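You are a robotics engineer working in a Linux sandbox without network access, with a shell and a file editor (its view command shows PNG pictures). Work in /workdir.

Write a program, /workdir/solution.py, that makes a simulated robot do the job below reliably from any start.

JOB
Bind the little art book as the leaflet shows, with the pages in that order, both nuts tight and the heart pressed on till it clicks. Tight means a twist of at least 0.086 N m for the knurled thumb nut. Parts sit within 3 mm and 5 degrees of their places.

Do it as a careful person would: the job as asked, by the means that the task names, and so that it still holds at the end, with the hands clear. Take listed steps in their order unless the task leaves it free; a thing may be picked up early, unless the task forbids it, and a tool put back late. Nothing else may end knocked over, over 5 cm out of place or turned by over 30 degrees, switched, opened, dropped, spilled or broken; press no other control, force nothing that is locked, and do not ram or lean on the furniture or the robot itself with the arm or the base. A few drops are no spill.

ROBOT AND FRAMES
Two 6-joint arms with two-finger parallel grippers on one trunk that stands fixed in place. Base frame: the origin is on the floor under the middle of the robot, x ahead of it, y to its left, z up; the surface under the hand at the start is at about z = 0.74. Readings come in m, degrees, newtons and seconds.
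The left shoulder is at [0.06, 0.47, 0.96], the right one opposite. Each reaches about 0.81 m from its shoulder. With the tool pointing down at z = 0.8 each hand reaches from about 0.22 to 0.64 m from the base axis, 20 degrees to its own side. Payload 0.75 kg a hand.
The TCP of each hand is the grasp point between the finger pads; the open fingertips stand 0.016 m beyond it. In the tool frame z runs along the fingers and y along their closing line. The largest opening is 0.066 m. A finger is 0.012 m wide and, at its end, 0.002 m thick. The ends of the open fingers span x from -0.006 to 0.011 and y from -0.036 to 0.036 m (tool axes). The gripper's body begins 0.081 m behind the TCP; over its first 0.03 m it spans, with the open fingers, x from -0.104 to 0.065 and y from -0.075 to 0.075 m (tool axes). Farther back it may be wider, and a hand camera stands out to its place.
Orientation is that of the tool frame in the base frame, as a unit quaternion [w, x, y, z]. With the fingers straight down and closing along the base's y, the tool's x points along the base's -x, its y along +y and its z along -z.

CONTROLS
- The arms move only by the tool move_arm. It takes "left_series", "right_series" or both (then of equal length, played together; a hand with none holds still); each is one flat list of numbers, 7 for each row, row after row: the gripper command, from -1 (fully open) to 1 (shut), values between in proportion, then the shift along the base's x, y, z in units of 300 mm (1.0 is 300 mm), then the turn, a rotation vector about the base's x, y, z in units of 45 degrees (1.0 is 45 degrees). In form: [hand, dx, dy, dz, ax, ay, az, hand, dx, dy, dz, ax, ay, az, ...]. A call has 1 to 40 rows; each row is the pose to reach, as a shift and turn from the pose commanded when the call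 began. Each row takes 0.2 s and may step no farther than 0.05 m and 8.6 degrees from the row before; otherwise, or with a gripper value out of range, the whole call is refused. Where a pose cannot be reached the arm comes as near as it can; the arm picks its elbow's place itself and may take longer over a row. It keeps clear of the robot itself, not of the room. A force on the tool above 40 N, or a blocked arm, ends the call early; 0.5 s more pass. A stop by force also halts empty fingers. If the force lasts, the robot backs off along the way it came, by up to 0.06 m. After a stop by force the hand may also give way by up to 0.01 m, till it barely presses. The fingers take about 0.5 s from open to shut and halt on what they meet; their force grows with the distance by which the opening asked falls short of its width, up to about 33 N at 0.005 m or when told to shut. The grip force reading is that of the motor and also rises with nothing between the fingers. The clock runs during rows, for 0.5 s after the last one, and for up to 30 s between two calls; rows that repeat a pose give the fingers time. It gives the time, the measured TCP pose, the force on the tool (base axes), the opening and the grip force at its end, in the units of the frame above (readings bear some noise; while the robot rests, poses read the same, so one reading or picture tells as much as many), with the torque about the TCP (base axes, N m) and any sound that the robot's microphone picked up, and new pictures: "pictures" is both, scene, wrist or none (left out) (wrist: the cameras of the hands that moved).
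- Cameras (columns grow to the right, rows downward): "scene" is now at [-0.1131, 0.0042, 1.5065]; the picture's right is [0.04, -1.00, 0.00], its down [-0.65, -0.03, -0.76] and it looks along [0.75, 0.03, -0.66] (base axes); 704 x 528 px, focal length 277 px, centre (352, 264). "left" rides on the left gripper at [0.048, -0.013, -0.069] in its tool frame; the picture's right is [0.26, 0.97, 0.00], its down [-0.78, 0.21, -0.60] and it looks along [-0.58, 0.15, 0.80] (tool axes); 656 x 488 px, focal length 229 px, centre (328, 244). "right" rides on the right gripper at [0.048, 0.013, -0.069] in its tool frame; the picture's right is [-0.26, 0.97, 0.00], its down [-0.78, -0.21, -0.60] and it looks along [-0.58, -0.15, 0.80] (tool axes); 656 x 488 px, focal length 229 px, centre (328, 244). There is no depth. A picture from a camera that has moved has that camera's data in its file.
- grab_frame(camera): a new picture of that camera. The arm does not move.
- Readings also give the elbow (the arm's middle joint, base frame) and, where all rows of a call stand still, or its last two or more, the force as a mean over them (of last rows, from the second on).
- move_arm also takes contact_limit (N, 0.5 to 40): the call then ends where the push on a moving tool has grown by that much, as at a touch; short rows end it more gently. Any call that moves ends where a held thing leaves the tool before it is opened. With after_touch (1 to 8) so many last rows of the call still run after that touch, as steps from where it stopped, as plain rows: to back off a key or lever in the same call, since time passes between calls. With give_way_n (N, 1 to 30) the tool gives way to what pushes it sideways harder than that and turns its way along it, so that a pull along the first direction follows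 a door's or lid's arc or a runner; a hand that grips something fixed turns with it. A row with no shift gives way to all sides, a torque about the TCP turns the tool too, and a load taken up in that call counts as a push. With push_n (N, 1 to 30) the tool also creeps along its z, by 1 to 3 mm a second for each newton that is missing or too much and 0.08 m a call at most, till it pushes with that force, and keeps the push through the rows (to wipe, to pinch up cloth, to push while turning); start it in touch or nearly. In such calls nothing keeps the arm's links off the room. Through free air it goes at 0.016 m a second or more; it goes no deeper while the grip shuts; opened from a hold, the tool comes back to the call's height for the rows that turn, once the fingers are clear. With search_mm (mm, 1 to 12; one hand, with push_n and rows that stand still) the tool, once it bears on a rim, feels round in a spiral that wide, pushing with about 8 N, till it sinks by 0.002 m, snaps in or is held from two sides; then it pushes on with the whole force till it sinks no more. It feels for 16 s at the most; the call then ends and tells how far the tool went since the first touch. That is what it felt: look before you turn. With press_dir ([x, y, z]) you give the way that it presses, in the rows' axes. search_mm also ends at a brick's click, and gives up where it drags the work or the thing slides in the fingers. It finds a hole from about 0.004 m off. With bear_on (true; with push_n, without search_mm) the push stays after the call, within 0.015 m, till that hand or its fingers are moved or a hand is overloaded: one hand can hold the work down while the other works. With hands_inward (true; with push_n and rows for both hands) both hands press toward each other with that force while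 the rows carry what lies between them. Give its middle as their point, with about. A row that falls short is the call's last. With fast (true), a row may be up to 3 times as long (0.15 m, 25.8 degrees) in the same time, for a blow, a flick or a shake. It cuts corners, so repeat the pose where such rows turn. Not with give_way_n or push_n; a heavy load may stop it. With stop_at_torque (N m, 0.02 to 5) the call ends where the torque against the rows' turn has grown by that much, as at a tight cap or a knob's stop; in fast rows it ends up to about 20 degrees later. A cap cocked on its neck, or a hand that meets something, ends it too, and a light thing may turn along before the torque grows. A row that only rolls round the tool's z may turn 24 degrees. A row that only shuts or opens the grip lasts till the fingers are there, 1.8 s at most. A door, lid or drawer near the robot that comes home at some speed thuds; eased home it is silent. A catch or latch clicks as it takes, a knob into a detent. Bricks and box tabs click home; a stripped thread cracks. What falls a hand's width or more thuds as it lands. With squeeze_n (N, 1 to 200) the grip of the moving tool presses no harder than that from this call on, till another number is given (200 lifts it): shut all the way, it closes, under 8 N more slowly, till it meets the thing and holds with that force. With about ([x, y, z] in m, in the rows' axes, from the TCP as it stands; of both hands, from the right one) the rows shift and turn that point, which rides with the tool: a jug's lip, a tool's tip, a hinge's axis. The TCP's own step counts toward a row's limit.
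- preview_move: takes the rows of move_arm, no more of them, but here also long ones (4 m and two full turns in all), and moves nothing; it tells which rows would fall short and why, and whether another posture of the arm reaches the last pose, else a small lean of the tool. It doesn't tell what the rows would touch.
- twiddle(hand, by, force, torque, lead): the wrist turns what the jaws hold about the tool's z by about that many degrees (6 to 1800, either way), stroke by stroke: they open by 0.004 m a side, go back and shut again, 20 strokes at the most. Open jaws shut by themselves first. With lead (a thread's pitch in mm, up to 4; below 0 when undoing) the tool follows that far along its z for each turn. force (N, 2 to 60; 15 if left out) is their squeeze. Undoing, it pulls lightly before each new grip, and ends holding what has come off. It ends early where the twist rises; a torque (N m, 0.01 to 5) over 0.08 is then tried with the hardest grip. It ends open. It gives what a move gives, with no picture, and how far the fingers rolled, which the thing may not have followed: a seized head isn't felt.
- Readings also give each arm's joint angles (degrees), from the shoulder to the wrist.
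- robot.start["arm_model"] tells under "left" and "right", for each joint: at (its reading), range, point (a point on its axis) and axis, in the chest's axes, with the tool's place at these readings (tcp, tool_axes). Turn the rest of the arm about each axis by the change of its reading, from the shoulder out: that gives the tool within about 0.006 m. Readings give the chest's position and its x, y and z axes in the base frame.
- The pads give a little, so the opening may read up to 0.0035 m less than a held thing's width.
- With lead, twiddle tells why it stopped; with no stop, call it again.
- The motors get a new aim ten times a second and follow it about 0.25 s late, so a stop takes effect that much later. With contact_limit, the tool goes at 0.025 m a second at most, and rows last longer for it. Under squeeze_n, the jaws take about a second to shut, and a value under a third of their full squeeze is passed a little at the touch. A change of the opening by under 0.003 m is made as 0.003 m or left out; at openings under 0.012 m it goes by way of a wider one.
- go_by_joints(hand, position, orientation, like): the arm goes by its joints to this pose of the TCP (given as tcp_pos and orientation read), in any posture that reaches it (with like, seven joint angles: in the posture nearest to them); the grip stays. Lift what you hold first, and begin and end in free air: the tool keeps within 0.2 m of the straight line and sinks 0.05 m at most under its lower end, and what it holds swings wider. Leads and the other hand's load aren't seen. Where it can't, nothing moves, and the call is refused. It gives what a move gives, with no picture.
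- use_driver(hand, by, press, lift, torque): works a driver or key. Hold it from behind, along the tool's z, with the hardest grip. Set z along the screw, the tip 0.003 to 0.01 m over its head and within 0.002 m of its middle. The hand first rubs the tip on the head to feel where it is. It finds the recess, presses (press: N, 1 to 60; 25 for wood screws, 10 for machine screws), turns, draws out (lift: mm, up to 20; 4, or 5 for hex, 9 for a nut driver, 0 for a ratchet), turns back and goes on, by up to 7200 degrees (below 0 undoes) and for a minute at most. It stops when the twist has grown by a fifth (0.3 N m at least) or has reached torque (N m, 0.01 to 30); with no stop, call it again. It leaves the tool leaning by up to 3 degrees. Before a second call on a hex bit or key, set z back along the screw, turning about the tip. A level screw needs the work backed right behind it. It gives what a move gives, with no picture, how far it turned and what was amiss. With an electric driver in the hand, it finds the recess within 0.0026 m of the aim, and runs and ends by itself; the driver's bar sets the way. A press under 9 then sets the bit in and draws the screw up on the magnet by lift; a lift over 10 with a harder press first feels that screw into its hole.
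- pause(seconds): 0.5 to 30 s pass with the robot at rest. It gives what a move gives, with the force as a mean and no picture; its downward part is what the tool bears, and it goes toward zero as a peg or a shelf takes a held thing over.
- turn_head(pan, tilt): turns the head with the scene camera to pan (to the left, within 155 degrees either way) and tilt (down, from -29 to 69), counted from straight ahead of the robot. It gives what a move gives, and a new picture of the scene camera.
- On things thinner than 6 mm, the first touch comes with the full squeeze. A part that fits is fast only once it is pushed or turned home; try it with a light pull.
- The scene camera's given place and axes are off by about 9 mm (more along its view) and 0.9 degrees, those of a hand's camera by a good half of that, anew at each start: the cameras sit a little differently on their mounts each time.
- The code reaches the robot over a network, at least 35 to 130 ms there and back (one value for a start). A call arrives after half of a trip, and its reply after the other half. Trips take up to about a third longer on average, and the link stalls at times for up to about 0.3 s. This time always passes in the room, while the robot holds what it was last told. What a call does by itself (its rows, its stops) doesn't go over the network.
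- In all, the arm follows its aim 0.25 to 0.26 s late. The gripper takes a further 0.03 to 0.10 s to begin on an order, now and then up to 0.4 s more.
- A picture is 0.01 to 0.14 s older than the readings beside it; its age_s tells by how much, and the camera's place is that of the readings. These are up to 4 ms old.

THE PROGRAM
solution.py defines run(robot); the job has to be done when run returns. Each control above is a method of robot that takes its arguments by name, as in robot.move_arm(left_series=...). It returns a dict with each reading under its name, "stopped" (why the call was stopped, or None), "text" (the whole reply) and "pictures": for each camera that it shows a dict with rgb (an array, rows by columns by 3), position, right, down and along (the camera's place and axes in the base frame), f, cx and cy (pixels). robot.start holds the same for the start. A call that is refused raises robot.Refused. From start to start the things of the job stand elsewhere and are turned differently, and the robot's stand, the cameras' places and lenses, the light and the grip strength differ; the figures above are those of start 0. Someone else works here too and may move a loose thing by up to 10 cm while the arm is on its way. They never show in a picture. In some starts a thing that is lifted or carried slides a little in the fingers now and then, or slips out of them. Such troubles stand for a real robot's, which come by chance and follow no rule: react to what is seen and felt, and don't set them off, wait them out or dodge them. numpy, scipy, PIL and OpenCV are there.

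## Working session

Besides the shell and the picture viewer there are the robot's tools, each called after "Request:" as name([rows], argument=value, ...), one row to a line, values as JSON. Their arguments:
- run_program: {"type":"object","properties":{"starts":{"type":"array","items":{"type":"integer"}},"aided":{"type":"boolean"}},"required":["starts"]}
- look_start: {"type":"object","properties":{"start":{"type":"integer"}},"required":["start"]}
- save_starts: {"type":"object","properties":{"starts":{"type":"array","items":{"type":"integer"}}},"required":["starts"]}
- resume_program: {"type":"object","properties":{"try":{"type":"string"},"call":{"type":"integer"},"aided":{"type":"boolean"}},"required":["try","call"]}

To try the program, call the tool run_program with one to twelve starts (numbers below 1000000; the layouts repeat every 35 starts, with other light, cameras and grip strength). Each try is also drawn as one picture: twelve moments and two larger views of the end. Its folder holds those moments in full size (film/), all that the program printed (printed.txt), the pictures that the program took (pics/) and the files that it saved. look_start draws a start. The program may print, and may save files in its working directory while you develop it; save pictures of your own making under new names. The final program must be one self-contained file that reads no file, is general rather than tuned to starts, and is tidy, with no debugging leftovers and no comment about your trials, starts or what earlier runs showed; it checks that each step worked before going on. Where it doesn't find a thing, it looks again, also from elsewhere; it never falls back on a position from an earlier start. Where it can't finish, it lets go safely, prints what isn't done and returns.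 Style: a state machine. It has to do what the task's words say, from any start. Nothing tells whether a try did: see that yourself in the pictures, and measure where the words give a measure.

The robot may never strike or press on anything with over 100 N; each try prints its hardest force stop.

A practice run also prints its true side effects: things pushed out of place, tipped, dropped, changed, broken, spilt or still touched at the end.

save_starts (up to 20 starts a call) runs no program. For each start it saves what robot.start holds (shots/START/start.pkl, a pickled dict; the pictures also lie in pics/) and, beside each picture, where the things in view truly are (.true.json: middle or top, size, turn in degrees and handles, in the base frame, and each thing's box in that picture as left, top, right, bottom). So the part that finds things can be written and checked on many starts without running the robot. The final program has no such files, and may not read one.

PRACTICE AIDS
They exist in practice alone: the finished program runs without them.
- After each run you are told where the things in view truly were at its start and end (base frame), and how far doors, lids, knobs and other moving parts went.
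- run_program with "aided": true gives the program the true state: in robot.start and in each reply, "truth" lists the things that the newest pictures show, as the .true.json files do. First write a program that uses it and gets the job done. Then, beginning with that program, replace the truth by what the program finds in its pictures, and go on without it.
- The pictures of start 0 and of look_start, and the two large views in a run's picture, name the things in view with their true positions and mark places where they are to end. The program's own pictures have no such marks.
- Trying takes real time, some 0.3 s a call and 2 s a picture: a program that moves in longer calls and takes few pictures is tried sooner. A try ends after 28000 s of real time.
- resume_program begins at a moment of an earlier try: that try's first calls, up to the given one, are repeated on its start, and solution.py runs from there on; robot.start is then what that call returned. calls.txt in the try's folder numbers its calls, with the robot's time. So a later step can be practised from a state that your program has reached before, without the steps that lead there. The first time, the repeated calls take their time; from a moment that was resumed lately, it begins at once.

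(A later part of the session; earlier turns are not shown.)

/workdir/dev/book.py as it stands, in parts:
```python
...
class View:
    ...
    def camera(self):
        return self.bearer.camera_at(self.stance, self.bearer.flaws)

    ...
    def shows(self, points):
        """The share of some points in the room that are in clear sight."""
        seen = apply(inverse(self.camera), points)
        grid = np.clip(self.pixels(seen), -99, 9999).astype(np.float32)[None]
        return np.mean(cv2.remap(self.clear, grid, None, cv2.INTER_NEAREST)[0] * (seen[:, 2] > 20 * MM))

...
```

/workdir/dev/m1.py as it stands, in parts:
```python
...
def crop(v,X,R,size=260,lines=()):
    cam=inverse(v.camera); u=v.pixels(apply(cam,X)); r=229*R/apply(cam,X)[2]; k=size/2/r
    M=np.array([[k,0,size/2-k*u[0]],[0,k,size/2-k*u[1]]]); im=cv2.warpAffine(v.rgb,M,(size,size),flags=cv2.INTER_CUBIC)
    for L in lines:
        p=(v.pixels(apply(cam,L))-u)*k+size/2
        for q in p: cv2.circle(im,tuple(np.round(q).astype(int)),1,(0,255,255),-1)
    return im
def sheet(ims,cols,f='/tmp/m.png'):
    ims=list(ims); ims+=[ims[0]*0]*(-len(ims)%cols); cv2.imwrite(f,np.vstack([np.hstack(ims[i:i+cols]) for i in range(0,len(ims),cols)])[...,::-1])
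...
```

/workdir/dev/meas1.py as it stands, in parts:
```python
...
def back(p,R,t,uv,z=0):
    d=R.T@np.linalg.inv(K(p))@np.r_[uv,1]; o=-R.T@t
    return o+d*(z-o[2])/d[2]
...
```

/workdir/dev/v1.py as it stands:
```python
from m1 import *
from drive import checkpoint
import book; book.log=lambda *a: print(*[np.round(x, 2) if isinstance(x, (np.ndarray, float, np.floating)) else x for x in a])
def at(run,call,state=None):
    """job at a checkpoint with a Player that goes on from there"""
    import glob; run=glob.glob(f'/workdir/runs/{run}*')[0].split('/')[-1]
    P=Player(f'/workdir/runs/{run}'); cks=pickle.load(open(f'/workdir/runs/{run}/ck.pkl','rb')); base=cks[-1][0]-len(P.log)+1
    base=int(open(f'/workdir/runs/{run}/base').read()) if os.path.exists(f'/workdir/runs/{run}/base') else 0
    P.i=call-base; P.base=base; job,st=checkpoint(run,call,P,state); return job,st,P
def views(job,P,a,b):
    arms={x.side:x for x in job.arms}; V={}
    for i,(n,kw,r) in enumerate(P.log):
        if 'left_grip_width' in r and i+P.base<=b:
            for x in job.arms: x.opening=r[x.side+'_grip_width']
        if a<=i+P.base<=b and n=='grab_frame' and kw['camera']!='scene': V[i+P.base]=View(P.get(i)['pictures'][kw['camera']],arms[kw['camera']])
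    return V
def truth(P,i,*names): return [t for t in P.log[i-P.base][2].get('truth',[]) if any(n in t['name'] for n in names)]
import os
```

Request:
run_program(starts=[175,177,179,180,181,183,184,186,188,189,191,193])

```text
start 175: the program ran to its end; ended at 1839 s after 1217 calls; force stops 0; side effects: none; picture: runs/060_start175/film.png
truly, at the start (base frame, m): back cover middle [0.631, 0.186, 0.777], turned -95.0 degrees; painted page middle [0.528, 0.272, 0.756], turned -87.0 degrees; spacer strip middle [0.401, -0.226, 0.755], turned -89.0 degrees; painted page middle [0.424, 0.415, 0.756], turned -91.0 degrees; spacer strip middle [0.447, -0.225, 0.755], turned -89.0 degrees; painted page middle [0.536, -0.078, 0.756], turned -87.0 degrees; spacer strip middle [0.493, -0.224, 0.755], turned -89.0 degrees; painted page middle [0.624, 0.42, 0.756], turned -91.0 degrees; spacer strip middle [0.539, -0.223, 0.755], turned -89.0 degrees; painted page middle [0.436, -0.08, 0.756], turned -87.0 degrees; spacer strip middle [0.585, -0.221, 0.755], turned -89.0 degrees; painted page middle [0.428, 0.27, 0.756], turned -91.0 degrees; spacer strip middle [0.631, -0.22, 0.755], turned -89.0 degrees; painted page middle [0.524, 0.417, 0.756], turned -87.0 degrees; spacer strip middle [0.677, -0.219, 0.755], turned -89.0 degrees; front cover middle [0.636, -0.075, 0.757], turned -89.0 degrees
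truly, at the end (base frame, m): back cover middle [0.408, 0.144, 0.777], turned -87.0 degrees; spacer strip middle [0.429, 0.145, 0.763], turned -87.0 degrees; painted page middle [0.409, 0.144, 0.762], turned -87.0 degrees; spacer strip middle [0.447, -0.225, 0.755], turned -89.0 degrees; painted page middle [0.409, 0.144, 0.768], turned -87.0 degrees; spacer strip middle [0.428, 0.145, 0.769], turned -87.0 degrees; painted page middle [0.358, 0.173, 0.759], turned -87.0 degrees; painted page middle [0.436, -0.08, 0.756], turned -87.0 degrees; spacer strip middle [0.585, -0.221, 0.755], turned -89.0 degrees; painted page middle [0.428, 0.27, 0.756], turned -91.0 degrees; spacer strip middle [0.631, -0.22, 0.755], turned -89.0 degrees; painted page middle [0.524, 0.417, 0.756], turned -87.0 degrees; spacer strip middle [0.677, -0.219, 0.755], turned -89.0 degrees; front cover middle [0.636, -0.075, 0.757], turned -89.0 degrees; knurled thumb nut middle [0.459, 0.03, 0.752], turned 122.0 degrees; knurled thumb nut middle [0.532, 0.171, 0.752], turned 138.0 degrees
The work does not get on (the fingers do not get round the orange page). Not done: orange page, yellow page, green page, red page, spacer, spacer, spacer, spacer, front cover, nut, nut, heart.

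start 177: the program ran to its end; ended at 1626 s after 1165 calls; force stops 0; side effects: none; picture: runs/060_start177/film.png
truly, at the start (base frame, m): back cover middle [0.571, 0.17, 0.777], turned 24.0 degrees; painted page middle [0.446, 0.307, 0.756], turned -92.0 degrees; spacer strip middle [0.275, -0.177, 0.755], turned -94.0 degrees; painted page middle [0.357, 0.459, 0.756], turned -96.0 degrees; spacer strip middle [0.321, -0.181, 0.755], turned -94.0 degrees; painted page middle [0.422, -0.042, 0.756], turned -92.0 degrees; spacer strip middle [0.367, -0.184, 0.755], turned -94.0 degrees; painted page middle [0.556, 0.445, 0.756], turned -96.0 degrees; spacer strip middle [0.412, -0.187, 0.755], turned -94.0 degrees; painted page middle [0.323, -0.035, 0.756], turned -92.0 degrees; spacer strip middle [0.458, -0.19, 0.755], turned -94.0 degrees; painted page middle [0.347, 0.314, 0.756], turned -96.0 degrees; spacer strip middle [0.504, -0.193, 0.755], turned -94.0 degrees; painted page middle [0.456, 0.452, 0.756], turned -92.0 degrees; spacer strip middle [0.55, -0.196, 0.755], turned -94.0 degrees; front cover middle [0.522, -0.049, 0.757], turned -94.0 degrees
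truly, at the end (base frame, m): back cover middle [0.302, 0.082, 0.777], turned -87.0 degrees; painted page middle [0.302, 0.083, 0.755], turned -87.0 degrees; painted page middle [0.302, 0.083, 0.761], turned -87.0 degrees; painted page middle [0.302, 0.082, 0.768], turned -86.0 degrees; painted page middle [0.302, 0.082, 0.774], turned -87.0 degrees; painted page middle [0.302, 0.082, 0.781], turned -87.0 degrees; painted page middle [0.302, 0.083, 0.787], turned -87.0 degrees; painted page middle [0.302, 0.082, 0.793], turned -87.0 degrees; spacer strip middle [0.322, 0.083, 0.795], turned -87.0 degrees; front cover middle [0.302, 0.082, 0.801], turned -87.0 degrees; knurled thumb nut middle [0.378, 0.163, 0.752], turned -168.0 degrees; knurled thumb nut middle [0.543, 0.241, 0.752], turned -98.0 degrees; resin heart middle [0.406, 0.053, 0.751], turned 155.0 degrees; binding board middle [0.434, 0.132, 0.746], turned -94.0 degrees

start 179: the program ran to its end; ended at 1743 s after 1231 calls; force stops 0; side effects: none; picture: runs/060_start179/film.png
truly, at the start (base frame, m): back cover middle [0.339, 0.349, 0.777], turned -169.0 degrees; painted page middle [0.426, 0.465, 0.756], turned -88.0 degrees; spacer strip middle [0.291, -0.031, 0.755], turned -90.0 degrees; painted page middle [0.325, 0.61, 0.756], turned -92.0 degrees; spacer strip middle [0.337, -0.03, 0.755], turned -90.0 degrees; painted page middle [0.428, 0.115, 0.756], turned -88.0 degrees; spacer strip middle [0.383, -0.03, 0.755], turned -90.0 degrees; painted page middle [0.525, 0.611, 0.756], turned -92.0 degrees; spacer strip middle [0.429, -0.03, 0.755], turned -90.0 degrees; painted page middle [0.328, 0.115, 0.756], turned -88.0 degrees; spacer strip middle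 [0.475, -0.029, 0.755], turned -90.0 degrees; painted page middle [0.326, 0.465, 0.756], turned -92.0 degrees; spacer strip middle [0.521, -0.029, 0.755], turned -90.0 degrees; painted page middle [0.425, 0.61, 0.756], turned -88.0 degrees; spacer strip middle [0.567, -0.029, 0.755], turned -90.0 degrees; front cover middle [0.528, 0.116, 0.757], turned -90.0 degrees
truly, at the end (base frame, m): back cover middle [0.388, 0.365, 0.777], turned -53.0 degrees; painted page middle [0.388, 0.365, 0.755], turned -53.0 degrees; painted page middle [0.388, 0.365, 0.762], turned -53.0 degrees; painted page middle [0.388, 0.366, 0.768], turned -53.0 degrees; spacer strip middle [0.404, 0.378, 0.776], turned -53.0 degrees; painted page middle [0.388, 0.366, 0.774], turned -53.0 degrees; painted page middle [0.378, 0.291, 0.763], turned -47.0 degrees; spacer strip middle [0.476, -0.029, 0.755], turned -90.0 degrees; painted page middle [0.326, 0.465, 0.756], turned -92.0 degrees; spacer strip middle [0.522, -0.029, 0.755], turned -90.0 degrees; painted page middle [0.425, 0.61, 0.756], turned -88.0 degrees; spacer strip middle [0.568, -0.029, 0.755], turned -90.0 degrees; front cover middle [0.529, 0.116, 0.757], turned -90.0 degrees; knurled thumb nut middle [0.585, 0.265, 0.752], turned -101.0 degrees; knurled thumb nut middle [0.491, 0.458, 0.752], turned 160.0 degrees; resin heart middle [0.534, 0.389, 0.751], turned -179.0 degrees
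The work does not get on (the fingers do not get round the yellow page). Not done: yellow page, green page, red page, spacer, spacer, spacer, front cover, nut, nut, heart.

start 180: the program ran to its end; ended at 1377 s after 1035 calls; force stops 0; side effects: none; picture: runs/060_start180/film.png
truly, at the start (base frame, m): back cover middle [0.539, 0.111, 0.777], turned 144.0 degrees; painted page middle [0.43, 0.296, 0.756], turned -90.0 degrees; spacer strip middle [0.276, -0.195, 0.755], turned -92.0 degrees; painted page middle [0.335, 0.444, 0.756], turned -94.0 degrees; spacer strip middle [0.322, -0.196, 0.755], turned -92.0 degrees; painted page middle [0.419, -0.054, 0.756], turned -90.0 degrees; spacer strip middle [0.368, -0.198, 0.755], turned -92.0 degrees; painted page middle [0.535, 0.437, 0.756], turned -94.0 degrees; spacer strip middle [0.414, -0.199, 0.755], turned -92.0 degrees; painted page middle [0.319, -0.051, 0.756], turned -90.0 degrees; spacer strip middle [0.46, -0.201, 0.755], turned -92.0 degrees; painted page middle [0.33, 0.299, 0.756], turned -94.0 degrees; spacer strip middle [0.506, -0.202, 0.755], turned -92.0 degrees; painted page middle [0.435, 0.441, 0.756], turned -90.0 degrees; spacer strip middle [0.552, -0.204, 0.755], turned -92.0 degrees; front cover middle [0.519, -0.057, 0.757], turned -92.0 degrees
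truly, at the end (base frame, m): back cover middle [0.333, 0.073, 0.777], turned -90.0 degrees; painted page middle [0.333, 0.072, 0.755], turned -90.0 degrees; painted page middle [0.333, 0.072, 0.761], turned -90.0 degrees; spacer strip middle [0.354, 0.073, 0.788], turned -90.0 degrees; painted page middle [0.333, 0.073, 0.768], turned -90.0 degrees; painted page middle [0.334, 0.073, 0.774], turned -90.0 degrees; painted page middle [0.333, 0.073, 0.781], turned -90.0 degrees; painted page middle [0.333, 0.073, 0.787], turned -90.0 degrees; painted page middle [0.333, 0.074, 0.793], turned -90.0 degrees; front cover middle [0.334, 0.073, 0.801], turned -90.0 degrees; knurled thumb nut middle [0.522, 0.243, 0.752], turned -91.0 degrees; knurled thumb nut middle [0.309, 0.181, 0.752], turned 138.0 degrees; resin heart middle [0.369, 0.159, 0.751], turned -19.0 degrees; binding board middle [0.424, 0.121, 0.746], turned -92.0 degrees; art book leaflet middle [0.781, 0.022, 0.873], turned -85.0 degrees

start 181: the program ran to its end; ended at 3329 s after 1890 calls; force stops 0; side effects: none; picture: runs/060_start181/film.png
truly, at the start (base frame, m): back cover middle [0.457, 0.141, 0.777], turned -101.0 degrees; painted page middle [0.464, 0.282, 0.756], turned -86.0 degrees; spacer strip middle [0.342, -0.217, 0.755], turned -88.0 degrees; painted page middle [0.36, 0.424, 0.756], turned -90.0 degrees; spacer strip middle [0.388, -0.216, 0.755], turned -88.0 degrees; painted page middle [0.475, -0.068, 0.756], turned -86.0 degrees; spacer strip middle [0.434, -0.214, 0.755], turned -88.0 degrees; painted page middle [0.56, 0.43, 0.756], turned -90.0 degrees; spacer strip middle [0.48, -0.213, 0.755], turned -88.0 degrees; painted page middle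 [0.375, -0.071, 0.756], turned -86.0 degrees; spacer strip middle [0.526, -0.212, 0.755], turned -88.0 degrees; painted page middle [0.364, 0.279, 0.756], turned -90.0 degrees; spacer strip middle [0.572, -0.21, 0.755], turned -88.0 degrees; painted page middle [0.46, 0.427, 0.756], turned -86.0 degrees; spacer strip middle [0.618, -0.209, 0.755], turned -88.0 degrees; front cover middle [0.575, -0.065, 0.757], turned -88.0 degrees
truly, at the end (base frame, m): back cover middle [0.354, 0.068, 0.777], turned -85.0 degrees; painted page middle [0.354, 0.067, 0.755], turned -85.0 degrees; spacer strip middle [0.342, -0.217, 0.755], turned -88.0 degrees; painted page middle [0.36, 0.424, 0.756], turned -90.0 degrees; spacer strip middle [0.388, -0.216, 0.755], turned -88.0 degrees; painted page middle [0.475, -0.068, 0.756], turned -86.0 degrees; spacer strip middle [0.434, -0.214, 0.755], turned -88.0 degrees; painted page middle [0.56, 0.43, 0.756], turned -90.0 degrees; spacer strip middle [0.48, -0.213, 0.755], turned -88.0 degrees; painted page middle [0.375, -0.071, 0.756], turned -86.0 degrees; spacer strip middle [0.526, -0.212, 0.755], turned -88.0 degrees; painted page middle [0.364, 0.279, 0.756], turned -90.0 degrees; spacer strip middle [0.376, 0.081, 0.791], turned 100.0 degrees; painted page middle [0.46, 0.427, 0.756], turned -86.0 degrees; spacer strip middle [0.618, -0.209, 0.755], turned -88.0 degrees; front cover middle [0.575, -0.065, 0.757], turned -88.0 degrees
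The work does not get on (injected drop). Not done: purple page, pink page, orange page, yellow page, green page, red page, spacer, spacer, spacer, spacer, spacer, spacer, spacer, front cover, nut, nut, heart.

start 183: the program ran to its end; ended at 1450 s after 1038 calls; force stops 0; side effects: none; picture: runs/060_start183/film.png
truly, at the start (base frame, m): back cover middle [0.555, 0.109, 0.777], turned 158.0 degrees; painted page middle [0.466, 0.333, 0.756], turned -88.0 degrees; spacer strip middle [0.325, -0.161, 0.755], turned -90.0 degrees; painted page middle [0.367, 0.479, 0.756], turned -92.0 degrees; spacer strip middle [0.371, -0.162, 0.755], turned -90.0 degrees; painted page middle [0.464, -0.017, 0.756], turned -88.0 degrees; spacer strip middle [0.417, -0.162, 0.755], turned -90.0 degrees; painted page middle [0.567, 0.477, 0.756], turned -92.0 degrees; spacer strip middle [0.463, -0.162, 0.755], turned -90.0 degrees; painted page middle [0.364, -0.016, 0.756], turned -88.0 degrees; spacer strip middle [0.509, -0.163, 0.755], turned -90.0 degrees; painted page middle [0.366, 0.334, 0.756], turned -92.0 degrees; spacer strip middle [0.555, -0.163, 0.755], turned -90.0 degrees; painted page middle [0.467, 0.478, 0.756], turned -88.0 degrees; spacer strip middle [0.601, -0.163, 0.755], turned -90.0 degrees; front cover middle [0.564, -0.018, 0.757], turned -90.0 degrees
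truly, at the end (base frame, m): back cover middle [0.345, 0.098, 0.777], turned -91.0 degrees; painted page middle [0.344, 0.099, 0.755], turned -91.0 degrees; painted page middle [0.345, 0.099, 0.761], turned -92.0 degrees; painted page middle [0.345, 0.098, 0.768], turned -92.0 degrees; painted page middle [0.345, 0.099, 0.774], turned -91.0 degrees; painted page middle [0.345, 0.099, 0.781], turned -91.0 degrees; painted page middle [0.345, 0.098, 0.787], turned -92.0 degrees; painted page middle [0.345, 0.099, 0.793], turned -92.0 degrees; front cover middle [0.345, 0.099, 0.801], turned -91.0 degrees; knurled thumb nut middle [0.429, 0.076, 0.752], turned 170.0 degrees; binding board middle [0.465, 0.158, 0.746], turned -90.0 degrees

start 184: the program ran to its end; ended at 1218 s after 963 calls; force stops 0; side effects: none; picture: runs/060_start184/film.png
truly, at the start (base frame, m): back cover middle [0.443, 0.082, 0.777], turned -146.0 degrees; painted page middle [0.434, 0.213, 0.756], turned -90.0 degrees; spacer strip middle [0.278, -0.276, 0.755], turned -92.0 degrees; painted page middle [0.339, 0.362, 0.756], turned -94.0 degrees; spacer strip middle [0.324, -0.278, 0.755], turned -92.0 degrees; painted page middle [0.421, -0.136, 0.756], turned -90.0 degrees; spacer strip middle [0.37, -0.28, 0.755], turned -92.0 degrees; painted page middle [0.539, 0.355, 0.756], turned -94.0 degrees; spacer strip middle [0.415, -0.281, 0.755], turned -92.0 degrees; painted page middle [0.321, -0.133, 0.756], turned -90.0 degrees; spacer strip middle [0.461, -0.283, 0.755], turned -92.0 degrees; painted page middle [0.334, 0.217, 0.756], turned -94.0 degrees; spacer strip middle [0.507, -0.285, 0.755], turned -92.0 degrees; painted page middle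 [0.439, 0.358, 0.756], turned -90.0 degrees; spacer strip middle [0.553, -0.286, 0.755], turned -92.0 degrees; front cover middle [0.521, -0.14, 0.757], turned -92.0 degrees
truly, at the end (base frame, m): back cover middle [0.33, 0.052, 0.777], turned -92.0 degrees; painted page middle [0.33, 0.052, 0.755], turned -92.0 degrees; spacer strip middle [0.35, 0.051, 0.763], turned -92.0 degrees; painted page middle [0.33, 0.052, 0.762], turned -92.0 degrees; spacer strip middle [0.35, 0.051, 0.775], turned -92.0 degrees; painted page middle [0.33, 0.051, 0.768], turned -92.0 degrees; spacer strip middle [0.35, 0.051, 0.782], turned -92.0 degrees; painted page middle [0.33, 0.052, 0.774], turned -92.0 degrees; spacer strip middle [0.35, 0.051, 0.756], turned -91.0 degrees; painted page middle [0.33, 0.051, 0.781], turned -92.0 degrees; spacer strip middle [0.35, 0.051, 0.795], turned -93.0 degrees; painted page middle [0.33, 0.052, 0.787], turned -92.0 degrees; spacer strip middle [0.35, 0.051, 0.769], turned -92.0 degrees; painted page middle [0.33, 0.052, 0.793], turned -92.0 degrees; spacer strip middle [0.35, 0.05, 0.788], turned -92.0 degrees; front cover middle [0.33, 0.051, 0.801], turned -92.0 degrees

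start 186: the program ran to its end; ended at 1306 s after 941 calls; force stops 0; side effects: none; picture: runs/060_start186/film.png
truly, at the start (base frame, m): back cover middle [0.533, 0.157, 0.777], turned 13.0 degrees; painted page middle [0.386, 0.229, 0.756], turned -89.0 degrees; spacer strip middle [0.241, -0.264, 0.755], turned -91.0 degrees; painted page middle [0.288, 0.376, 0.756], turned -93.0 degrees; spacer strip middle [0.287, -0.264, 0.755], turned -91.0 degrees; painted page middle [0.381, -0.121, 0.756], turned -89.0 degrees; spacer strip middle [0.333, -0.265, 0.755], turned -91.0 degrees; painted page middle [0.488, 0.373, 0.756], turned -93.0 degrees; spacer strip middle [0.379, -0.266, 0.755], turned -91.0 degrees; painted page middle [0.281, -0.119, 0.756], turned -89.0 degrees; spacer strip middle [0.425, -0.266, 0.755], turned -91.0 degrees; painted page middle [0.286, 0.231, 0.756], turned -93.0 degrees; spacer strip middle [0.471, -0.267, 0.755], turned -91.0 degrees; painted page middle [0.388, 0.374, 0.756], turned -89.0 degrees; spacer strip middle [0.517, -0.267, 0.755], turned -91.0 degrees; front cover middle [0.481, -0.122, 0.757], turned -91.0 degrees
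truly, at the end (base frame, m): back cover middle [0.31, 0.037, 0.777], turned -86.0 degrees; painted page middle [0.309, 0.037, 0.755], turned -86.0 degrees; spacer strip middle [0.329, 0.038, 0.795], turned 95.0 degrees; painted page middle [0.309, 0.037, 0.762], turned -85.0 degrees; painted page middle [0.309, 0.037, 0.768], turned -86.0 degrees; painted page middle [0.31, 0.037, 0.774], turned -86.0 degrees; spacer strip middle [0.33, 0.039, 0.769], turned -86.0 degrees; painted page middle [0.309, 0.037, 0.781], turned -85.0 degrees; spacer strip middle [0.33, 0.039, 0.775], turned -86.0 degrees; painted page middle [0.31, 0.037, 0.787], turned -86.0 degrees; spacer strip middle [0.33, 0.038, 0.763], turned -85.0 degrees; painted page middle [0.31, 0.038, 0.793], turned -86.0 degrees; spacer strip middle [0.329, 0.038, 0.782], turned -85.0 degrees; front cover middle [0.309, 0.036, 0.801], turned -85.0 degrees; knurled thumb nut middle [0.512, 0.023, 0.752], turned -78.0 degrees; knurled thumb nut middle [0.305, 0.143, 0.752], turned -171.0 degrees

start 188: the program ran to its end; ended at 1687 s after 1100 calls; force stops 0; side effects: none; picture: runs/060_start188/film.png
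truly, at the start (base frame, m): back cover middle [0.581, 0.149, 0.777], turned 28.0 degrees; painted page middle [0.428, 0.202, 0.756], turned -84.0 degrees; spacer strip middle [0.321, -0.301, 0.755], turned -86.0 degrees; painted page middle [0.319, 0.34, 0.756], turned -88.0 degrees; spacer strip middle [0.367, -0.298, 0.755], turned -86.0 degrees; painted page middle [0.45, -0.147, 0.756], turned -84.0 degrees; spacer strip middle [0.413, -0.295, 0.755], turned -86.0 degrees; painted page middle [0.518, 0.353, 0.756], turned -88.0 degrees; spacer strip middle [0.459, -0.292, 0.755], turned -86.0 degrees; painted page middle [0.35, -0.154, 0.756], turned -84.0 degrees; spacer strip middle [0.505, -0.289, 0.755], turned -86.0 degrees; painted page middle [0.328, 0.196, 0.756], turned -88.0 degrees; spacer strip middle [0.551, -0.286, 0.755], turned -86.0 degrees; painted page middle [0.418, 0.347, 0.756], turned -84.0 degrees; spacer strip middle [0.596, -0.283, 0.755], turned -86.0 degrees; front cover middle [0.549, -0.141, 0.757], turned -86.0 degrees
truly, at the end (base frame, m): back cover middle [0.317, 0.04, 0.777], turned -83.0 degrees; painted page middle [0.317, 0.04, 0.755], turned -83.0 degrees; painted page middle [0.317, 0.041, 0.762], turned -83.0 degrees; painted page middle [0.317, 0.04, 0.768], turned -84.0 degrees; painted page middle [0.317, 0.041, 0.774], turned -84.0 degrees; painted page middle [0.317, 0.04, 0.781], turned -83.0 degrees; painted page middle [0.318, 0.041, 0.787], turned -83.0 degrees; spacer strip middle [0.337, 0.042, 0.795], turned -84.0 degrees; painted page middle [0.317, 0.041, 0.794], turned -83.0 degrees; front cover middle [0.382, 0.041, 0.755], turned -81.0 degrees; knurled thumb nut middle [0.563, 0.039, 0.752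], turned 166.0 degrees; resin heart middle [0.5, -0.044, 0.751], turned 3.0 degrees
The front cover cannot be found. Not done: front cover, nut, nut, heart.

start 189: the program ran to its end; ended at 1565 s after 1140 calls; force stops 0; side effects: none; picture: runs/060_start189/film.png
truly, at the start (base frame, m): back cover middle [0.446, 0.081, 0.777], turned 142.0 degrees; painted page middle [0.448, 0.263, 0.756], turned -88.0 degrees; spacer strip middle [0.308, -0.231, 0.755], turned -90.0 degrees; painted page middle [0.348, 0.408, 0.756], turned -92.0 degrees; spacer strip middle [0.354, -0.232, 0.755], turned -90.0 degrees; painted page middle [0.447, -0.087, 0.756], turned -88.0 degrees; spacer strip middle [0.4, -0.232, 0.755], turned -90.0 degrees; painted page middle [0.548, 0.408, 0.756], turned -92.0 degrees; spacer strip middle [0.446, -0.232, 0.755], turned -90.0 degrees; painted page middle [0.347, -0.087, 0.756], turned -88.0 degrees; spacer strip middle [0.492, -0.232, 0.755], turned -90.0 degrees; painted page middle [0.348, 0.263, 0.756], turned -92.0 degrees; spacer strip middle [0.538, -0.232, 0.755], turned -90.0 degrees; painted page middle [0.448, 0.408, 0.756], turned -88.0 degrees; spacer strip middle [0.584, -0.232, 0.755], turned -90.0 degrees; front cover middle [0.547, -0.087, 0.757], turned -90.0 degrees
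truly, at the end (base frame, m): back cover middle [0.319, 0.066, 0.777], turned -88.0 degrees; painted page middle [0.319, 0.066, 0.755], turned -88.0 degrees; spacer strip middle [0.34, 0.067, 0.775], turned -88.0 degrees; painted page middle [0.32, 0.066, 0.761], turned -88.0 degrees; spacer strip middle [0.34, 0.066, 0.782], turned -88.0 degrees; painted page middle [0.32, 0.066, 0.768], turned -88.0 degrees; spacer strip middle [0.339, 0.067, 0.795], turned -89.0 degrees; painted page middle [0.319, 0.066, 0.774], turned -88.0 degrees; painted page middle [0.32, 0.066, 0.781], turned -88.0 degrees; painted page middle [0.319, 0.066, 0.787], turned -88.0 degrees; painted page middle [0.32, 0.067, 0.793], turned -89.0 degrees; spacer strip middle [0.339, 0.066, 0.788], turned -88.0 degrees; front cover middle [0.32, 0.066, 0.801], turned -88.0 degrees; knurled thumb nut middle [0.332, 0.157, 0.752], turned 17.0 degrees; knurled thumb nut middle [0.574, 0.175, 0.752], turned 128.0 degrees; resin heart middle [0.564, 0.09, 0.751], turned -19.0 degrees

start 191: the program ran to its end; ended at 1464 s after 1062 calls; force stops 0; side effects: none; picture: runs/060_start191/film.png
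truly, at the start (base frame, m): back cover middle [0.526, 0.179, 0.777], turned -143.0 degrees; painted page middle [0.387, 0.369, 0.756], turned -84.0 degrees; spacer strip middle [0.279, -0.134, 0.755], turned -86.0 degrees; painted page middle [0.278, 0.507, 0.756], turned -88.0 degrees; spacer strip middle [0.325, -0.131, 0.755], turned -86.0 degrees; painted page middle [0.408, 0.019, 0.756], turned -84.0 degrees; spacer strip middle [0.371, -0.128, 0.755], turned -86.0 degrees; painted page middle [0.478, 0.519, 0.756], turned -88.0 degrees; spacer strip middle [0.417, -0.125, 0.755], turned -86.0 degrees; painted page middle [0.308, 0.013, 0.756], turned -84.0 degrees; spacer strip middle [0.463, -0.123, 0.755], turned -86.0 degrees; painted page middle [0.287, 0.362, 0.756], turned -88.0 degrees; spacer strip middle [0.509, -0.12, 0.755], turned -86.0 degrees; painted page middle [0.378, 0.513, 0.756], turned -84.0 degrees; spacer strip middle [0.555, -0.117, 0.755], turned -86.0 degrees; front cover middle [0.508, 0.025, 0.757], turned -86.0 degrees
truly, at the end (base frame, m): back cover middle [0.275, 0.117, 0.777], turned -72.0 degrees; painted page middle [0.274, 0.117, 0.755], turned -72.0 degrees; painted page middle [0.274, 0.117, 0.761], turned -72.0 degrees; painted page middle [0.275, 0.117, 0.768], turned -72.0 degrees; painted page middle [0.275, 0.117, 0.774], turned -72.0 degrees; painted page middle [0.274, 0.117, 0.781], turned -72.0 degrees; painted page middle [0.275, 0.117, 0.787], turned -72.0 degrees; painted page middle [0.275, 0.116, 0.793], turned -72.0 degrees; front cover middle [0.274, 0.117, 0.801], turned -72.0 degrees; knurled thumb nut middle [0.387, 0.284, 0.752], turned 138.0 degrees; resin heart middle [0.279, 0.263,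 0.751], turned 122.0 degrees; binding board middle [0.397, 0.194, 0.746], turned -86.0 degrees

start 193: the program ran to its end; ended at 1872 s after 1410 calls; force stops 0; side effects: none; picture: runs/060_start193/film.png
truly, at the start (base frame, m): back cover middle [0.484, 0.208, 0.777], turned -150.0 degrees; painted page middle [0.422, 0.396, 0.756], turned -86.0 degrees; spacer strip middle [0.304, -0.105, 0.755], turned -88.0 degrees; painted page middle [0.316, 0.536, 0.756], turned -90.0 degrees; spacer strip middle [0.35, -0.103, 0.755], turned -88.0 degrees; painted page middle [0.436, 0.046, 0.756], turned -86.0 degrees; spacer strip middle [0.396, -0.101, 0.755], turned -88.0 degrees; painted page middle [0.516, 0.545, 0.756], turned -90.0 degrees; spacer strip middle [0.442, -0.099, 0.755], turned -88.0 degrees; painted page middle [0.336, 0.042, 0.756], turned -86.0 degrees; spacer strip middle [0.488, -0.097, 0.755], turned -88.0 degrees; painted page middle [0.322, 0.392, 0.756], turned -90.0 degrees; spacer strip middle [0.534, -0.095, 0.755], turned -88.0 degrees; painted page middle [0.416, 0.541, 0.756], turned -86.0 degrees; spacer strip middle [0.58, -0.093, 0.755], turned -88.0 degrees; front cover middle [0.536, 0.05, 0.757], turned -88.0 degrees
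truly, at the end (base frame, m): back cover middle [0.386, 0.264, 0.777], turned -77.0 degrees; painted page middle [0.385, 0.264, 0.755], turned -77.0 degrees; painted page middle [0.386, 0.264, 0.761], turned -77.0 degrees; painted page middle [0.386, 0.264, 0.768], turned -76.0 degrees; painted page middle [0.385, 0.264, 0.774], turned -77.0 degrees; painted page middle [0.386, 0.264, 0.781], turned -77.0 degrees; painted page middle [0.386, 0.264, 0.787], turned -77.0 degrees; painted page middle [0.386, 0.263, 0.793], turned -77.0 degrees; front cover middle [0.386, 0.264, 0.801], turned -77.0 degrees; knurled thumb nut middle [0.387, 0.139, 0.752], turned -21.0 degrees; knurled thumb nut middle [0.481, 0.299, 0.752], turned 138.0 degrees; resin heart middle [0.289, 0.289, 0.751], turned -111.0 degrees; binding board middle [0.429, 0.221, 0.746], turned -88.0 degrees; art book leaflet middle [0.778, 0.376, 0.873], turned -78.0 degrees
```

```bash
cd /workdir; for s in 175 177 179 180 181 183 184 186 188 189 191 193; do echo "== $s drops $(grep -c DROP runs/060_start$s/notes.txt) caught $(grep -c caught runs/060_start$s/notes.txt) slides $(grep -c 'PLAN.*SLIDE' runs/060_start$s/notes.txt) turnover $(grep -c 'PLAN.*TURN_OVER' runs/060_start$s/notes.txt) $(grep '^site' runs/060_start$s/notes.txt)"; grep SETBACK runs/060_start$s/notes.txt | grep -v injected | cut -c1-130 | sort | uniq -c; done; for s in 175 179 181 188; do echo == $s; n=$(grep -n "DROP" runs/060_start$s/notes.txt | tail -n 1 | cut -d: -f1); tail -n +$n runs/060_start$s/notes.txt | grep -v "  home\|examine \(nut\|heart\)" | head -n 26 | cut -c1-150; done
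```

```text
== 175 drops 3 caught 5 slides 0 turnover 0 site [406.69 142.33 751.77]
     14 SETBACK PICK Setback('the fingers do not get round the orange page') 
== 177 drops 5 caught 17 slides 0 turnover 0 site [306.21  89.97 751.71]
      1 SETBACK THREAD Setback('a move was cut short: stopped in row 7 (right hand): the held thing left the tool; the commanded pose is n
      1 SETBACK THREAD Setback('the holes have missed the posts') 
== 179 drops 5 caught 5 slides 4 turnover 0 site [347.73 333.49 751.83]
     11 SETBACK PICK Setback('the fingers do not get round the yellow page') 
== 180 drops 5 caught 11 slides 0 turnover 0 site [330.26  72.36 751.81]
== 181 drops 2 caught 4 slides 0 turnover 0 site [351.66  63.16 751.7 ]
== 183 drops 4 caught 6 slides 0 turnover 0 site [340.56 113.14 751.73]
      1 SETBACK PICK Setback('the fingers do not get round the front cover') 
== 184 drops 2 caught 7 slides 0 turnover 0 site [339.44  52.98 751.8 ]
== 186 drops 2 caught 11 slides 0 turnover 0 site [319.5   40.63 751.8 ]
      1 SETBACK PICK Setback('the fingers have not closed on the heart') 
== 188 drops 3 caught 12 slides 0 turnover 0 site [321.71  49.68 751.8 ]
== 189 drops 6 caught 11 slides 0 turnover 0 site [330.94  52.14 751.63]
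      1 SETBACK SET_DOWN Setback('a move was cut short: stopped in row 5 (left hand): the held thing left the tool; the commanded pose is 
      1 SETBACK SET_DOWN Setback('something lies under the nut') 
== 191 drops 4 caught 22 slides 0 turnover 0 site [316.23 137.05 751.59]
== 193 drops 9 caught 15 slides 0 turnover 0 site [400.17 265.27 751.62]
== 175
DROP orange page 14 15 7
SETBACK THREAD Setback('injected drop') 
@ 719 RECOVER 673
@ 722 SEARCH 674
   examine spacer 5 260 0.8 [2.5  2.95] [421.46 147.35 770.88] [-0.23 -0.08 92.9 ]
   examine green page 4 268 0.88 [7.61 1.98] [440.52 272.33 755.49] [  0.5    0.38 -90.72]
   examine orange page 3 173 0.76 [10.1   1.78] [368.58 175.84 769.44] [ 32.84  -0.23 -87.3 ]
  searched 0.12 5 []
@ 737 LOCATE 686
   examine spacer 2 122 0.84 [2.5  3.13] [421.36 147.24 771.64] [ 0.15 -0.24 92.91]
  located [-0.1  -0.11  0.14] [0.23 0.16 0.01]
@ 742 PLAN 690
PLAN orange page left BIND [351.8 175.  758.6] [421.36 147.24 779.5 ] 3.0
@ 742 LOOK 690
   examine orange page 2 153 0.85 [6.46 1.57] [368.59 175.71 768.55] [ 32.56   0.02 -87.45]
  seen [ 0.01 -0.13 -0.89] [ 0.24  0.29 -0.15]
   grain 36.61 8.21
@ 747 PICK 695
  sunk 3.92 [-0.28  0.32 -3.92]
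SETBACK PICK Setback('the fingers do not get round the orange page') 
@ 755 RECOVER 698
@ 756 SEARCH 699
   examine orange page 4 218 0.82 [8.24 1.81] [368.68 175.64 768.58] [ 32.74   0.16 -87.23]
   examine spacer 5 257 0.81 [2.5  2.89] [421.56 147.36 771.63] [-1.91 -0.22 93.  ]
  searched 0.12 5 []
@ 771 LOCATE 710
== 179
DROP yellow page 7 8 9
SETBACK THREAD Setback('injected drop') 
@ 695 RECOVER 669
@ 698 SEARCH 671
   examine spacer 3 185 0.9 [2.5  2.89] [370.02 337.44 777.39] [-0.84 -0.3  95.59]
   examine yellow page 4 225 0.83 [4.76 1.97] [329.21 276.73 778.31] [ 38.39   0.08 -84.16]
  searched 0.12 5 []
@ 713 LOCATE 682
   examine spacer 2 127 0.91 [2.5  2.97] [370.05 337.24 777.13] [ 0.01 -0.1  95.56]
  located [ 0.03 -0.2  -0.87] [ 0.1   0.02 -0.03]
@ 718 PLAN 686
PLAN yellow page left SLIDE [313.62 275.16 765.89] [359.06 279.79 778.31] 0.0
@ 718 LOOK 686
   examine yellow page 2 134 0.82 [5.82 1.96] [329.24 276.56 778.67] [ 38.1   -0.09 -84.23]
  seen [ 0.02 -0.17  0.36] [-0.2   0.27 -0.06]
   grain 36.65 10.32
@ 723 SLIDE 690
  sunk -0.47 [ 1.03 -0.47  0.47]
@ 735 SEARCH 710
   examine spacer 3 172 0.88 [2.49 2.79] [382.9  341.16 777.38] [ -0.62  -0.36 101.71]
   examine yellow page 5 282 0.78 [6.   1.97] [347.32 277.53 777.35] [ 36.52   0.26 -74.93]
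  searched 0.12 5 []
@ 750 LOCATE 720
   examine spacer 2 123 0.88 [2.5  2.98] [383.05 341.29 777.62] [  0.44  -0.25 101.73]
  located [ 0.15  0.13 -0.38] [0.15 0.48 0.02]
@ 755 PLAN 725
== 181
DROP spacer 9 10 2
SETBACK THREAD Setback('injected drop') 
@ 241 RECOVER 303
@ 244 SEAT 304
  seated 72 0.95 [-1.21  4.54 53.05] [-0.46  1.36 -0.12]
  seated 57 0.63 [-1.48  4.28 52.73] [ 0.12  2.18 -0.22]
@ 274 SEAT 323
  seated 6 0.08 [ 5.24 -0.64  8.88] [ -2.26  -0.94 -13.65]
  seated 9 0.06 [  4.25  -9.93 -14.42] [ 6.7   0.34 -3.68]
@ 281 SEARCH 332
   examine blue page 5 275 0.69 [2.5  1.57] [372.21  66.34 754.16] [ -0.03  -0.15 -87.19]
   examine spacer 6 239 0.58 [2.22 3.15] [316.95  66.96 758.69] [  3.01   6.28 136.7 ]
  searched 0.12 5 []
@ 296 LOCATE 342
   examine blue page 2 109 0.67 [2.5  1.61] [371.99  66.26 754.74] [  0.28   0.01 -87.18]
  located [-0.22 -0.08  0.24] [ 0.02 -0.28  0.01]
@ 301 PLAN 347
PLAN spacer left BIND [316.95  66.96 758.69] [371.99  66.26 761.5 ] 0.24
@ 301 LOOK 349
   examine spacer 2 74 0.54 [2.5  3.11] [317.09  66.86 759.38] [  3.24   5.77 136.69]
  seen [ 0.15 -0.1   0.68] [ 0.19  0.52 -0.03]
@ 306 PICK 353
  sunk 0.62 [ 0.52  0.18 -0.62]
  gripped 17.3 14.7
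  lifted 17.3
@ 320 THREAD 363
== 188
DROP front cover 5 12 15
SETBACK THREAD Setback('injected drop') 
@ 858 RECOVER 799
@ 861 SEARCH 801
   examine spacer 1 71 0.93 [2.5  3.01] [338.6   38.61 796.38] [-0.23  0.51 96.  ]
   examine front cover 2 51 0.5 [0.07 1.75 1.66 1.63] [204.09  -5.42 785.6 ] [61.05  5.14 90.72]
   examine front cover 4 163 0.77 [0.02 1.94 2.03 2.05] [364.46  33.66 752.48] [-17.24   0.25  98.19]
   examine front cover 2 42 0.41 [0.42 1.61 1.02 1.24] [214.91  84.57 718.51] [ -6.6  -23.09 -86.71]
   examine front cover 3 99 0.48 [0.11 0.68 1.13 0.88] [318.79 211.08 744.2 ] [-3.84 -0.65  4.84]
   examine front cover 3 95 0.52 [1.02 1.63 0.75 1.21] [517.82 217.49 760.63] [-54.2   -0.91   2.49]
   examine front cover 2 81 0.77 [0.08 1.4  1.63 1.17] [ 343.2  -111.9   788.04] [61.18 -4.3   5.39]
   examine front cover 1 17 0.22 [1.08 1.28 1.44 1.26] [265.19 124.48 741.96] [-44.97  19.58   4.04]
   examine front cover 4 166 0.79 [0.02 1.94 2.03 2.05] [364.46  33.67 752.5 ] [-17.24   0.27  98.18]
   examine front cover 3 74 0.36 [0.11 1.1  0.93 1.15] [276.2  159.62 745.42] [-2.48 -0.14 93.02]
   examine front cover 2 51 0.5 [0.07 1.75 1.66 1.63] [204.09  -5.42 785.6 ] [61.05  5.14 90.72]
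   examine front cover 4 163 0.77 [0.02 1.94 2.03 2.05] [364.46  33.66 752.48] [-17.24   0.25  98.19]
   examine front cover 2 42 0.41 [0.42 1.61 1.02 1.24] [214.91  84.57 718.51] [ -6.6  -23.09 -86.71]
   examine front cover 3 99 0.48 [0.11 0.68 1.13 0.88] [318.79 211.08 744.2 ] [-3.84 -0.65  4.84]
   examine front cover 3 95 0.52 [1.02 1.63 0.75 1.21] [517.82 217.49 760.63] [-54.2   -0.91   2.49]
   examine front cover 2 81 0.77 [0.08 1.4  1.63 1.17] [ 343.2  -111.9   788.04] [61.18 -4.3   5.39]
   examine front cover 1 17 0.22 [1.08 1.28 1.44 1.26] [265.19 124.48 741.96] [-44.97  19.58   4.04]
   examine front cover 4 166 0.79 [0.02 1.94 2.03 2.05] [364.46  33.67 752.5 ] [-17.24   0.27  98.18]
   examine front cover 3 74 0.36 [0.11 1.1  0.93 1.15] [276.2  159.62 745.42] [-2.48 -0.14 93.02]
   examine front cover 2 41 0.39 [0.07 1.64 1.66 1.59] [184.12  -6.25 763.67] [27.87  0.28 89.59]
   examine front cover 1 42 0.7 [0.02 2.07 2.13 2.13] [362.05  29.62 775.42] [ 2.05  5.9  97.18]
   examine front cover 1 15 0.41 [0.35 1.51 0.   0.  ] [227.4  107.73 793.41] [-27.44   3.85 -91.19]
```

```bash
cd /workdir; for s in 181; do echo == $s; n=$(grep -n "DROP" runs/060_start$s/notes.txt | tail -n 1 | cut -d: -f1); tail -n +$n runs/060_start$s/notes.txt | grep -v "     home\|examine \(nut\|heart\)" | sed -n 26,90p | cut -c1-150; done; for s in 179; do echo == $s; n=$(grep -n "DROP" runs/060_start$s/notes.txt | tail -n 1 | cut -d: -f1); tail -n +$n runs/060_start$s/notes.txt | grep "^PLAN\|sunk\|examine yellow" | sed -n 1,32p | cut -c1-150; done
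```

```text
== 181
  gripped 17.3 14.7
  lifted 17.3
@ 320 THREAD 363
  in hand 18 0.33 [-1.2   0.02  0.98 -0.34  0.54  0.95]
  beside 62.36 [-30.  42.  35.] 0.0
  in hand 18 0.33 [-1.16  0.05  1.06 -0.33  0.46  0.78]
  posts [0.35 0.94] [-1.14 -1.64  0.05] 1.0
    homed left 2.0 [0.31 0.33 0.6 ] [-0.16  0.06 -0.02]
  caught 32.92 [-2.02  0.02 16.56] [ 0.1 -0.7  4. ]
  caught 20.93 [-2.04 -0.16 28.54] [-0.1 -0.8  4.5]
  caught 18.92 [-1.89 -0.39 30.53] [-2.7  3.5  9.9]
  threaded [ 1.89  0.39 21.97] 0.41 [-2.7  3.5  9.9]
@ 345 SEAT 394
  seated 38 0.5 [ 0.63 -2.47 20.74] [35.61  2.68  1.75]
  seated 55 0.37 [ 3.01 -3.34 20.48] [38.53 -1.51  2.9 ]
@ 352 SEARCH 399
   examine blue page 5 192 0.52 [2.5  0.69] [371.7   67.15 754.25] [  0.42  -0.54 -84.95]
   examine spacer 3 86 0.56 [3.64 1.34] [500.06 248.42 758.6 ] [131.82   0.27   1.73]
   examine blue page 5 190 0.51 [2.5  0.69] [371.71  67.14 754.3 ] [  0.45  -0.51 -84.95]
   examine blue page 5 33 0.09 [2.38 1.79] [341.78  65.27 790.31] [  51.49   43.1  -114.63]
   examine blue page 5 190 0.51 [2.5  0.69] [371.71  67.14 754.3 ] [  0.45  -0.51 -84.95]
   examine blue page 5 33 0.09 [2.38 1.79] [341.78  65.27 790.31] [  51.49   43.1  -114.63]
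   examine blue page 5 188 0.51 [2.5  0.69] [371.7   67.16 754.26] [  0.42  -0.54 -84.94]
   examine blue page 5 60 0.14 [2.43 1.22] [331.01  32.98 765.33] [  56.27   37.33 -106.94]
   examine blue page 5 189 0.51 [2.5  0.69] [371.71  67.15 754.31] [  0.49  -0.53 -84.93]
  searched 0.12 5 ['blue page']
@ 368 LOCATE 414
   examine blue page 2 105 0.64 [2.5  0.71] [371.86  66.81 754.12] [ -0.03  -0.09 -85.11]
   examine blue page 2 104 0.63 [2.5  0.71] [371.87  66.82 754.11] [ -0.04  -0.1  -85.1 ]
   examine blue page 2 106 0.64 [2.5  0.71] [371.86  66.81 754.16] [  0.03  -0.1  -85.1 ]
   examine blue page 2 106 0.64 [2.5  0.71] [371.87  66.81 754.12] [ -0.04  -0.1  -85.1 ]
   examine blue page 2 108 0.65 [2.5  0.71] [371.86  66.82 754.11] [ -0.03  -0.11 -85.1 ]
   examine blue page 2 45 0.27 [2.5  1.81] [361.18  63.3  768.22] [ 37.83  36.35 -86.25]
   examine blue page 2 47 0.27 [2.49 1.6 ] [358.43  76.96 770.05] [ 33.27 -15.62 -79.34]
   examine blue page 2 55 0.35 [2.5  1.57] [356.57  56.14 783.31] [ 44.39  10.87 -89.09]
   examine blue page 2 105 0.64 [2.5  0.71] [371.86  66.8  754.13] [ -0.01  -0.09 -85.11]
   examine blue page 2 31 0.19 [2.47 1.23] [364.7   63.08 774.34] [ 43.82  33.04 -70.71]
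   examine blue page 2 55 0.31 [2.49 1.71] [356.34  77.04 767.69] [ 34.67 -17.52 -78.57]
   examine blue page 2 47 0.26 [2.5  1.24] [338.04  74.49 798.5 ] [ 70.17   4.91 -86.83]
   examine blue page 2 44 0.27 [2.5 1. ] [360.29  88.08 783.22] [ 36.67  -0.14 -85.09]
@ 374 SEARCH 421
   examine blue page 4 172 0.56 [2.5  0.92] [371.86  66.96 753.94] [ -0.22  -0.52 -85.09]
   examine blue page 4 172 0.56 [2.5  0.92] [371.86  66.96 753.94] [ -0.22  -0.52 -85.09]
   examine blue page 4 172 0.56 [2.5  0.92] [371.86  66.94 754.04] [ -0.09  -0.41 -85.07]
   examine blue page 3 154 0.6 [2.5  0.77] [371.92  66.75 754.12] [ -0.1    0.07 -85.11]
  searched 0.12 5 ['blue page']
   examine pink page 1 87 0.97 [9.81 1.88] [492.03 -68.6  756.69] [  1.5    0.12 -86.41]
   examine yellow page 3 158 0.81 [10.71  1.98] [392.51 -71.56 755.43] [  1.02   0.28 -86.46]
   examine green page 5 328 0.92 [9.22 1.99] [382.94 276.72 756.12] [  0.86  -0.02 -90.3 ]
   examine spacer 5 121 0.41 [1.19 1.45] [528.69 249.92 760.04] [122.29   0.76   2.05]
   examine blue page 2 76 0.54 [2.5  1.15] [371.76  67.21 753.89] [  1.01  -0.91 -85.15]
  searched 0.25 11 []
@ 409 LOCATE 452
   examine blue page 2 91 0.56 [2.5  0.73] [371.95  66.73 754.58] [ -0.     0.24 -85.18]
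   examine blue page 2 92 0.57 [2.5  0.73] [371.96  66.75 754.45] [ -0.21   0.22 -85.16]
   examine blue page 2 97 0.6 [2.5  0.73] [371.95  66.72 754.48] [ -0.08   0.35 -85.19]
   examine blue page 2 26 0.16 [2.49 1.31] [366.37  61.14 752.36] [ -8.09   3.38 -94.67]
   examine blue page 2 91 0.56 [2.5  0.73] [371.97  66.75 754.33] [ -0.45   0.17 -85.14]
   examine blue page 2 7 0.04 [2.38 0.  ] [381.78  77.11 757.95] [  0.53   5.25 -57.32]
   examine blue page 2 11 0.07 [2.45 1.58] [360.6   64.75 759.52] [  1.69   4.01 -67.83]
   examine blue page 2 6 0.04 [2.4  0.95] [359.02  64.02 755.07] [  -2.48   -1.43 -110.91]
   examine blue page 2 90 0.56 [2.5  0.73] [371.93  66.76 754.68] [  0.25   0.39 -85.21]
   examine blue page 2 5 0.03 [2.31 0.  ] [390.04  74.83 754.83] [  0.58   0.36 -49.39]
   examine blue page 2 12 0.07 [2.41 1.7 ] [357.29  62.29 752.61] [ -1.85  -2.83 -60.88]
   examine blue page 2 7 0.05 [2.25 1.38] [351.21  71.74 758.27] [   0.93    2.99 -126.12]
== 179
   examine yellow page 4 225 0.83 [4.76 1.97] [329.21 276.73 778.31] [ 38.39   0.08 -84.16]
PLAN yellow page left SLIDE [313.62 275.16 765.89] [359.06 279.79 778.31] 0.0
   examine yellow page 2 134 0.82 [5.82 1.96] [329.24 276.56 778.67] [ 38.1   -0.09 -84.23]
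  sunk -0.47 [ 1.03 -0.47  0.47]
   examine yellow page 5 282 0.78 [6.   1.97] [347.32 277.53 777.35] [ 36.52   0.26 -74.93]
PLAN yellow page left BIND [331.78 273.41 765.45] [383.05 341.29 786.  ] 3.01
   examine yellow page 2 157 0.88 [5.98 1.95] [347.37 277.46 776.73] [ 36.28  -0.06 -74.91]
  sunk 4.26 [ 0.02 -1.11 -4.26]
   examine yellow page 4 215 0.79 [5.27 1.97] [347.27 277.36 777.23] [ 36.54   0.36 -74.93]
PLAN yellow page left BIND [331.73 273.26 765.32] [383.09 341.01 786.  ] 3.01
   examine yellow page 2 156 0.87 [5.37 1.96] [347.4  277.47 776.85] [ 36.16  -0.01 -74.94]
  sunk 4.08 [-0.87 -0.11 -4.08]
   examine yellow page 4 216 0.79 [5.15 1.97] [347.11 277.57 777.41] [ 36.8    0.26 -74.84]
PLAN yellow page left BIND [331.63 273.44 765.43] [382.87 341.56 786.  ] 3.01
   examine yellow page 2 155 0.87 [6.13 1.96] [347.62 277.57 776.81] [ 35.91   0.06 -74.92]
  sunk 3.7 [-1.05 -0.33 -3.7 ]
   examine yellow page 4 214 0.79 [5.28 1.97] [347.21 277.51 777.48] [ 36.74   0.17 -74.86]
PLAN yellow page left BIND [331.73 273.36 765.51] [383.09 341.14 786.  ] 3.01
   examine yellow page 2 152 0.85 [5.65 1.96] [347.46 277.31 777.1 ] [ 36.17   0.16 -74.91]
  sunk 3.77 [ 0.23 -0.78 -3.77]
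   examine yellow page 4 226 0.84 [5.13 1.97] [347.06 277.57 777.26] [ 36.78   0.22 -74.86]
PLAN yellow page left BIND [331.58 273.43 765.29] [382.93 341.13 786.  ] 3.26
   examine yellow page 2 153 0.85 [5.21 1.96] [347.4  277.3  776.87] [ 36.21   0.02 -74.92]
  sunk 3.98 [-0.18 -0.78 -3.98]
   examine yellow page 4 227 0.83 [5.27 1.97] [347.15 277.46 777.39] [ 36.73   0.15 -74.84]
PLAN yellow page left BIND [331.68 273.3  765.43] [382.84 341.05 786.  ] 3.01
   examine yellow page 2 154 0.86 [5.54 1.96] [347.45 277.43 776.96] [ 36.29   0.01 -74.9 ]
  sunk 4.05 [-0.73  0.01 -4.05]
   examine yellow page 4 215 0.79 [5.35 1.97] [347.23 277.58 777.38] [ 36.93   0.34 -74.8 ]
PLAN yellow page left BIND [331.79 273.45 765.36] [382.95 341.24 786.  ] 3.26
   examine yellow page 2 158 0.88 [5.06 1.96] [347.34 277.35 776.77] [ 36.27   0.01 -74.9 ]
  sunk 3.89 [ 0.08 -0.49 -3.89]
```

```bash
cd /workdir/dev; cat > y2.py <<'E'
from v1 import *
book.log=lambda *a:None
ims=[]
for s,call,end in (181,281,306),(181,320,324),(181,345,352),(188,861,876):
    job,st,P=at(f'060_start{s}',call); V=views(job,P,call,end); c=job.back.middle+[0,0,0.02]
    vs=sorted((v for v in V.values() if v.shows(c[None]) or call==320),key=lambda v:np.linalg.norm(v.camera[:3,3]-c))
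    ims+=[crop(v,c,0.1,330) for v in (vs*2)[:2]]
sheet(ims,4)
E
python3 y2.py
```

```text
(no output)
```

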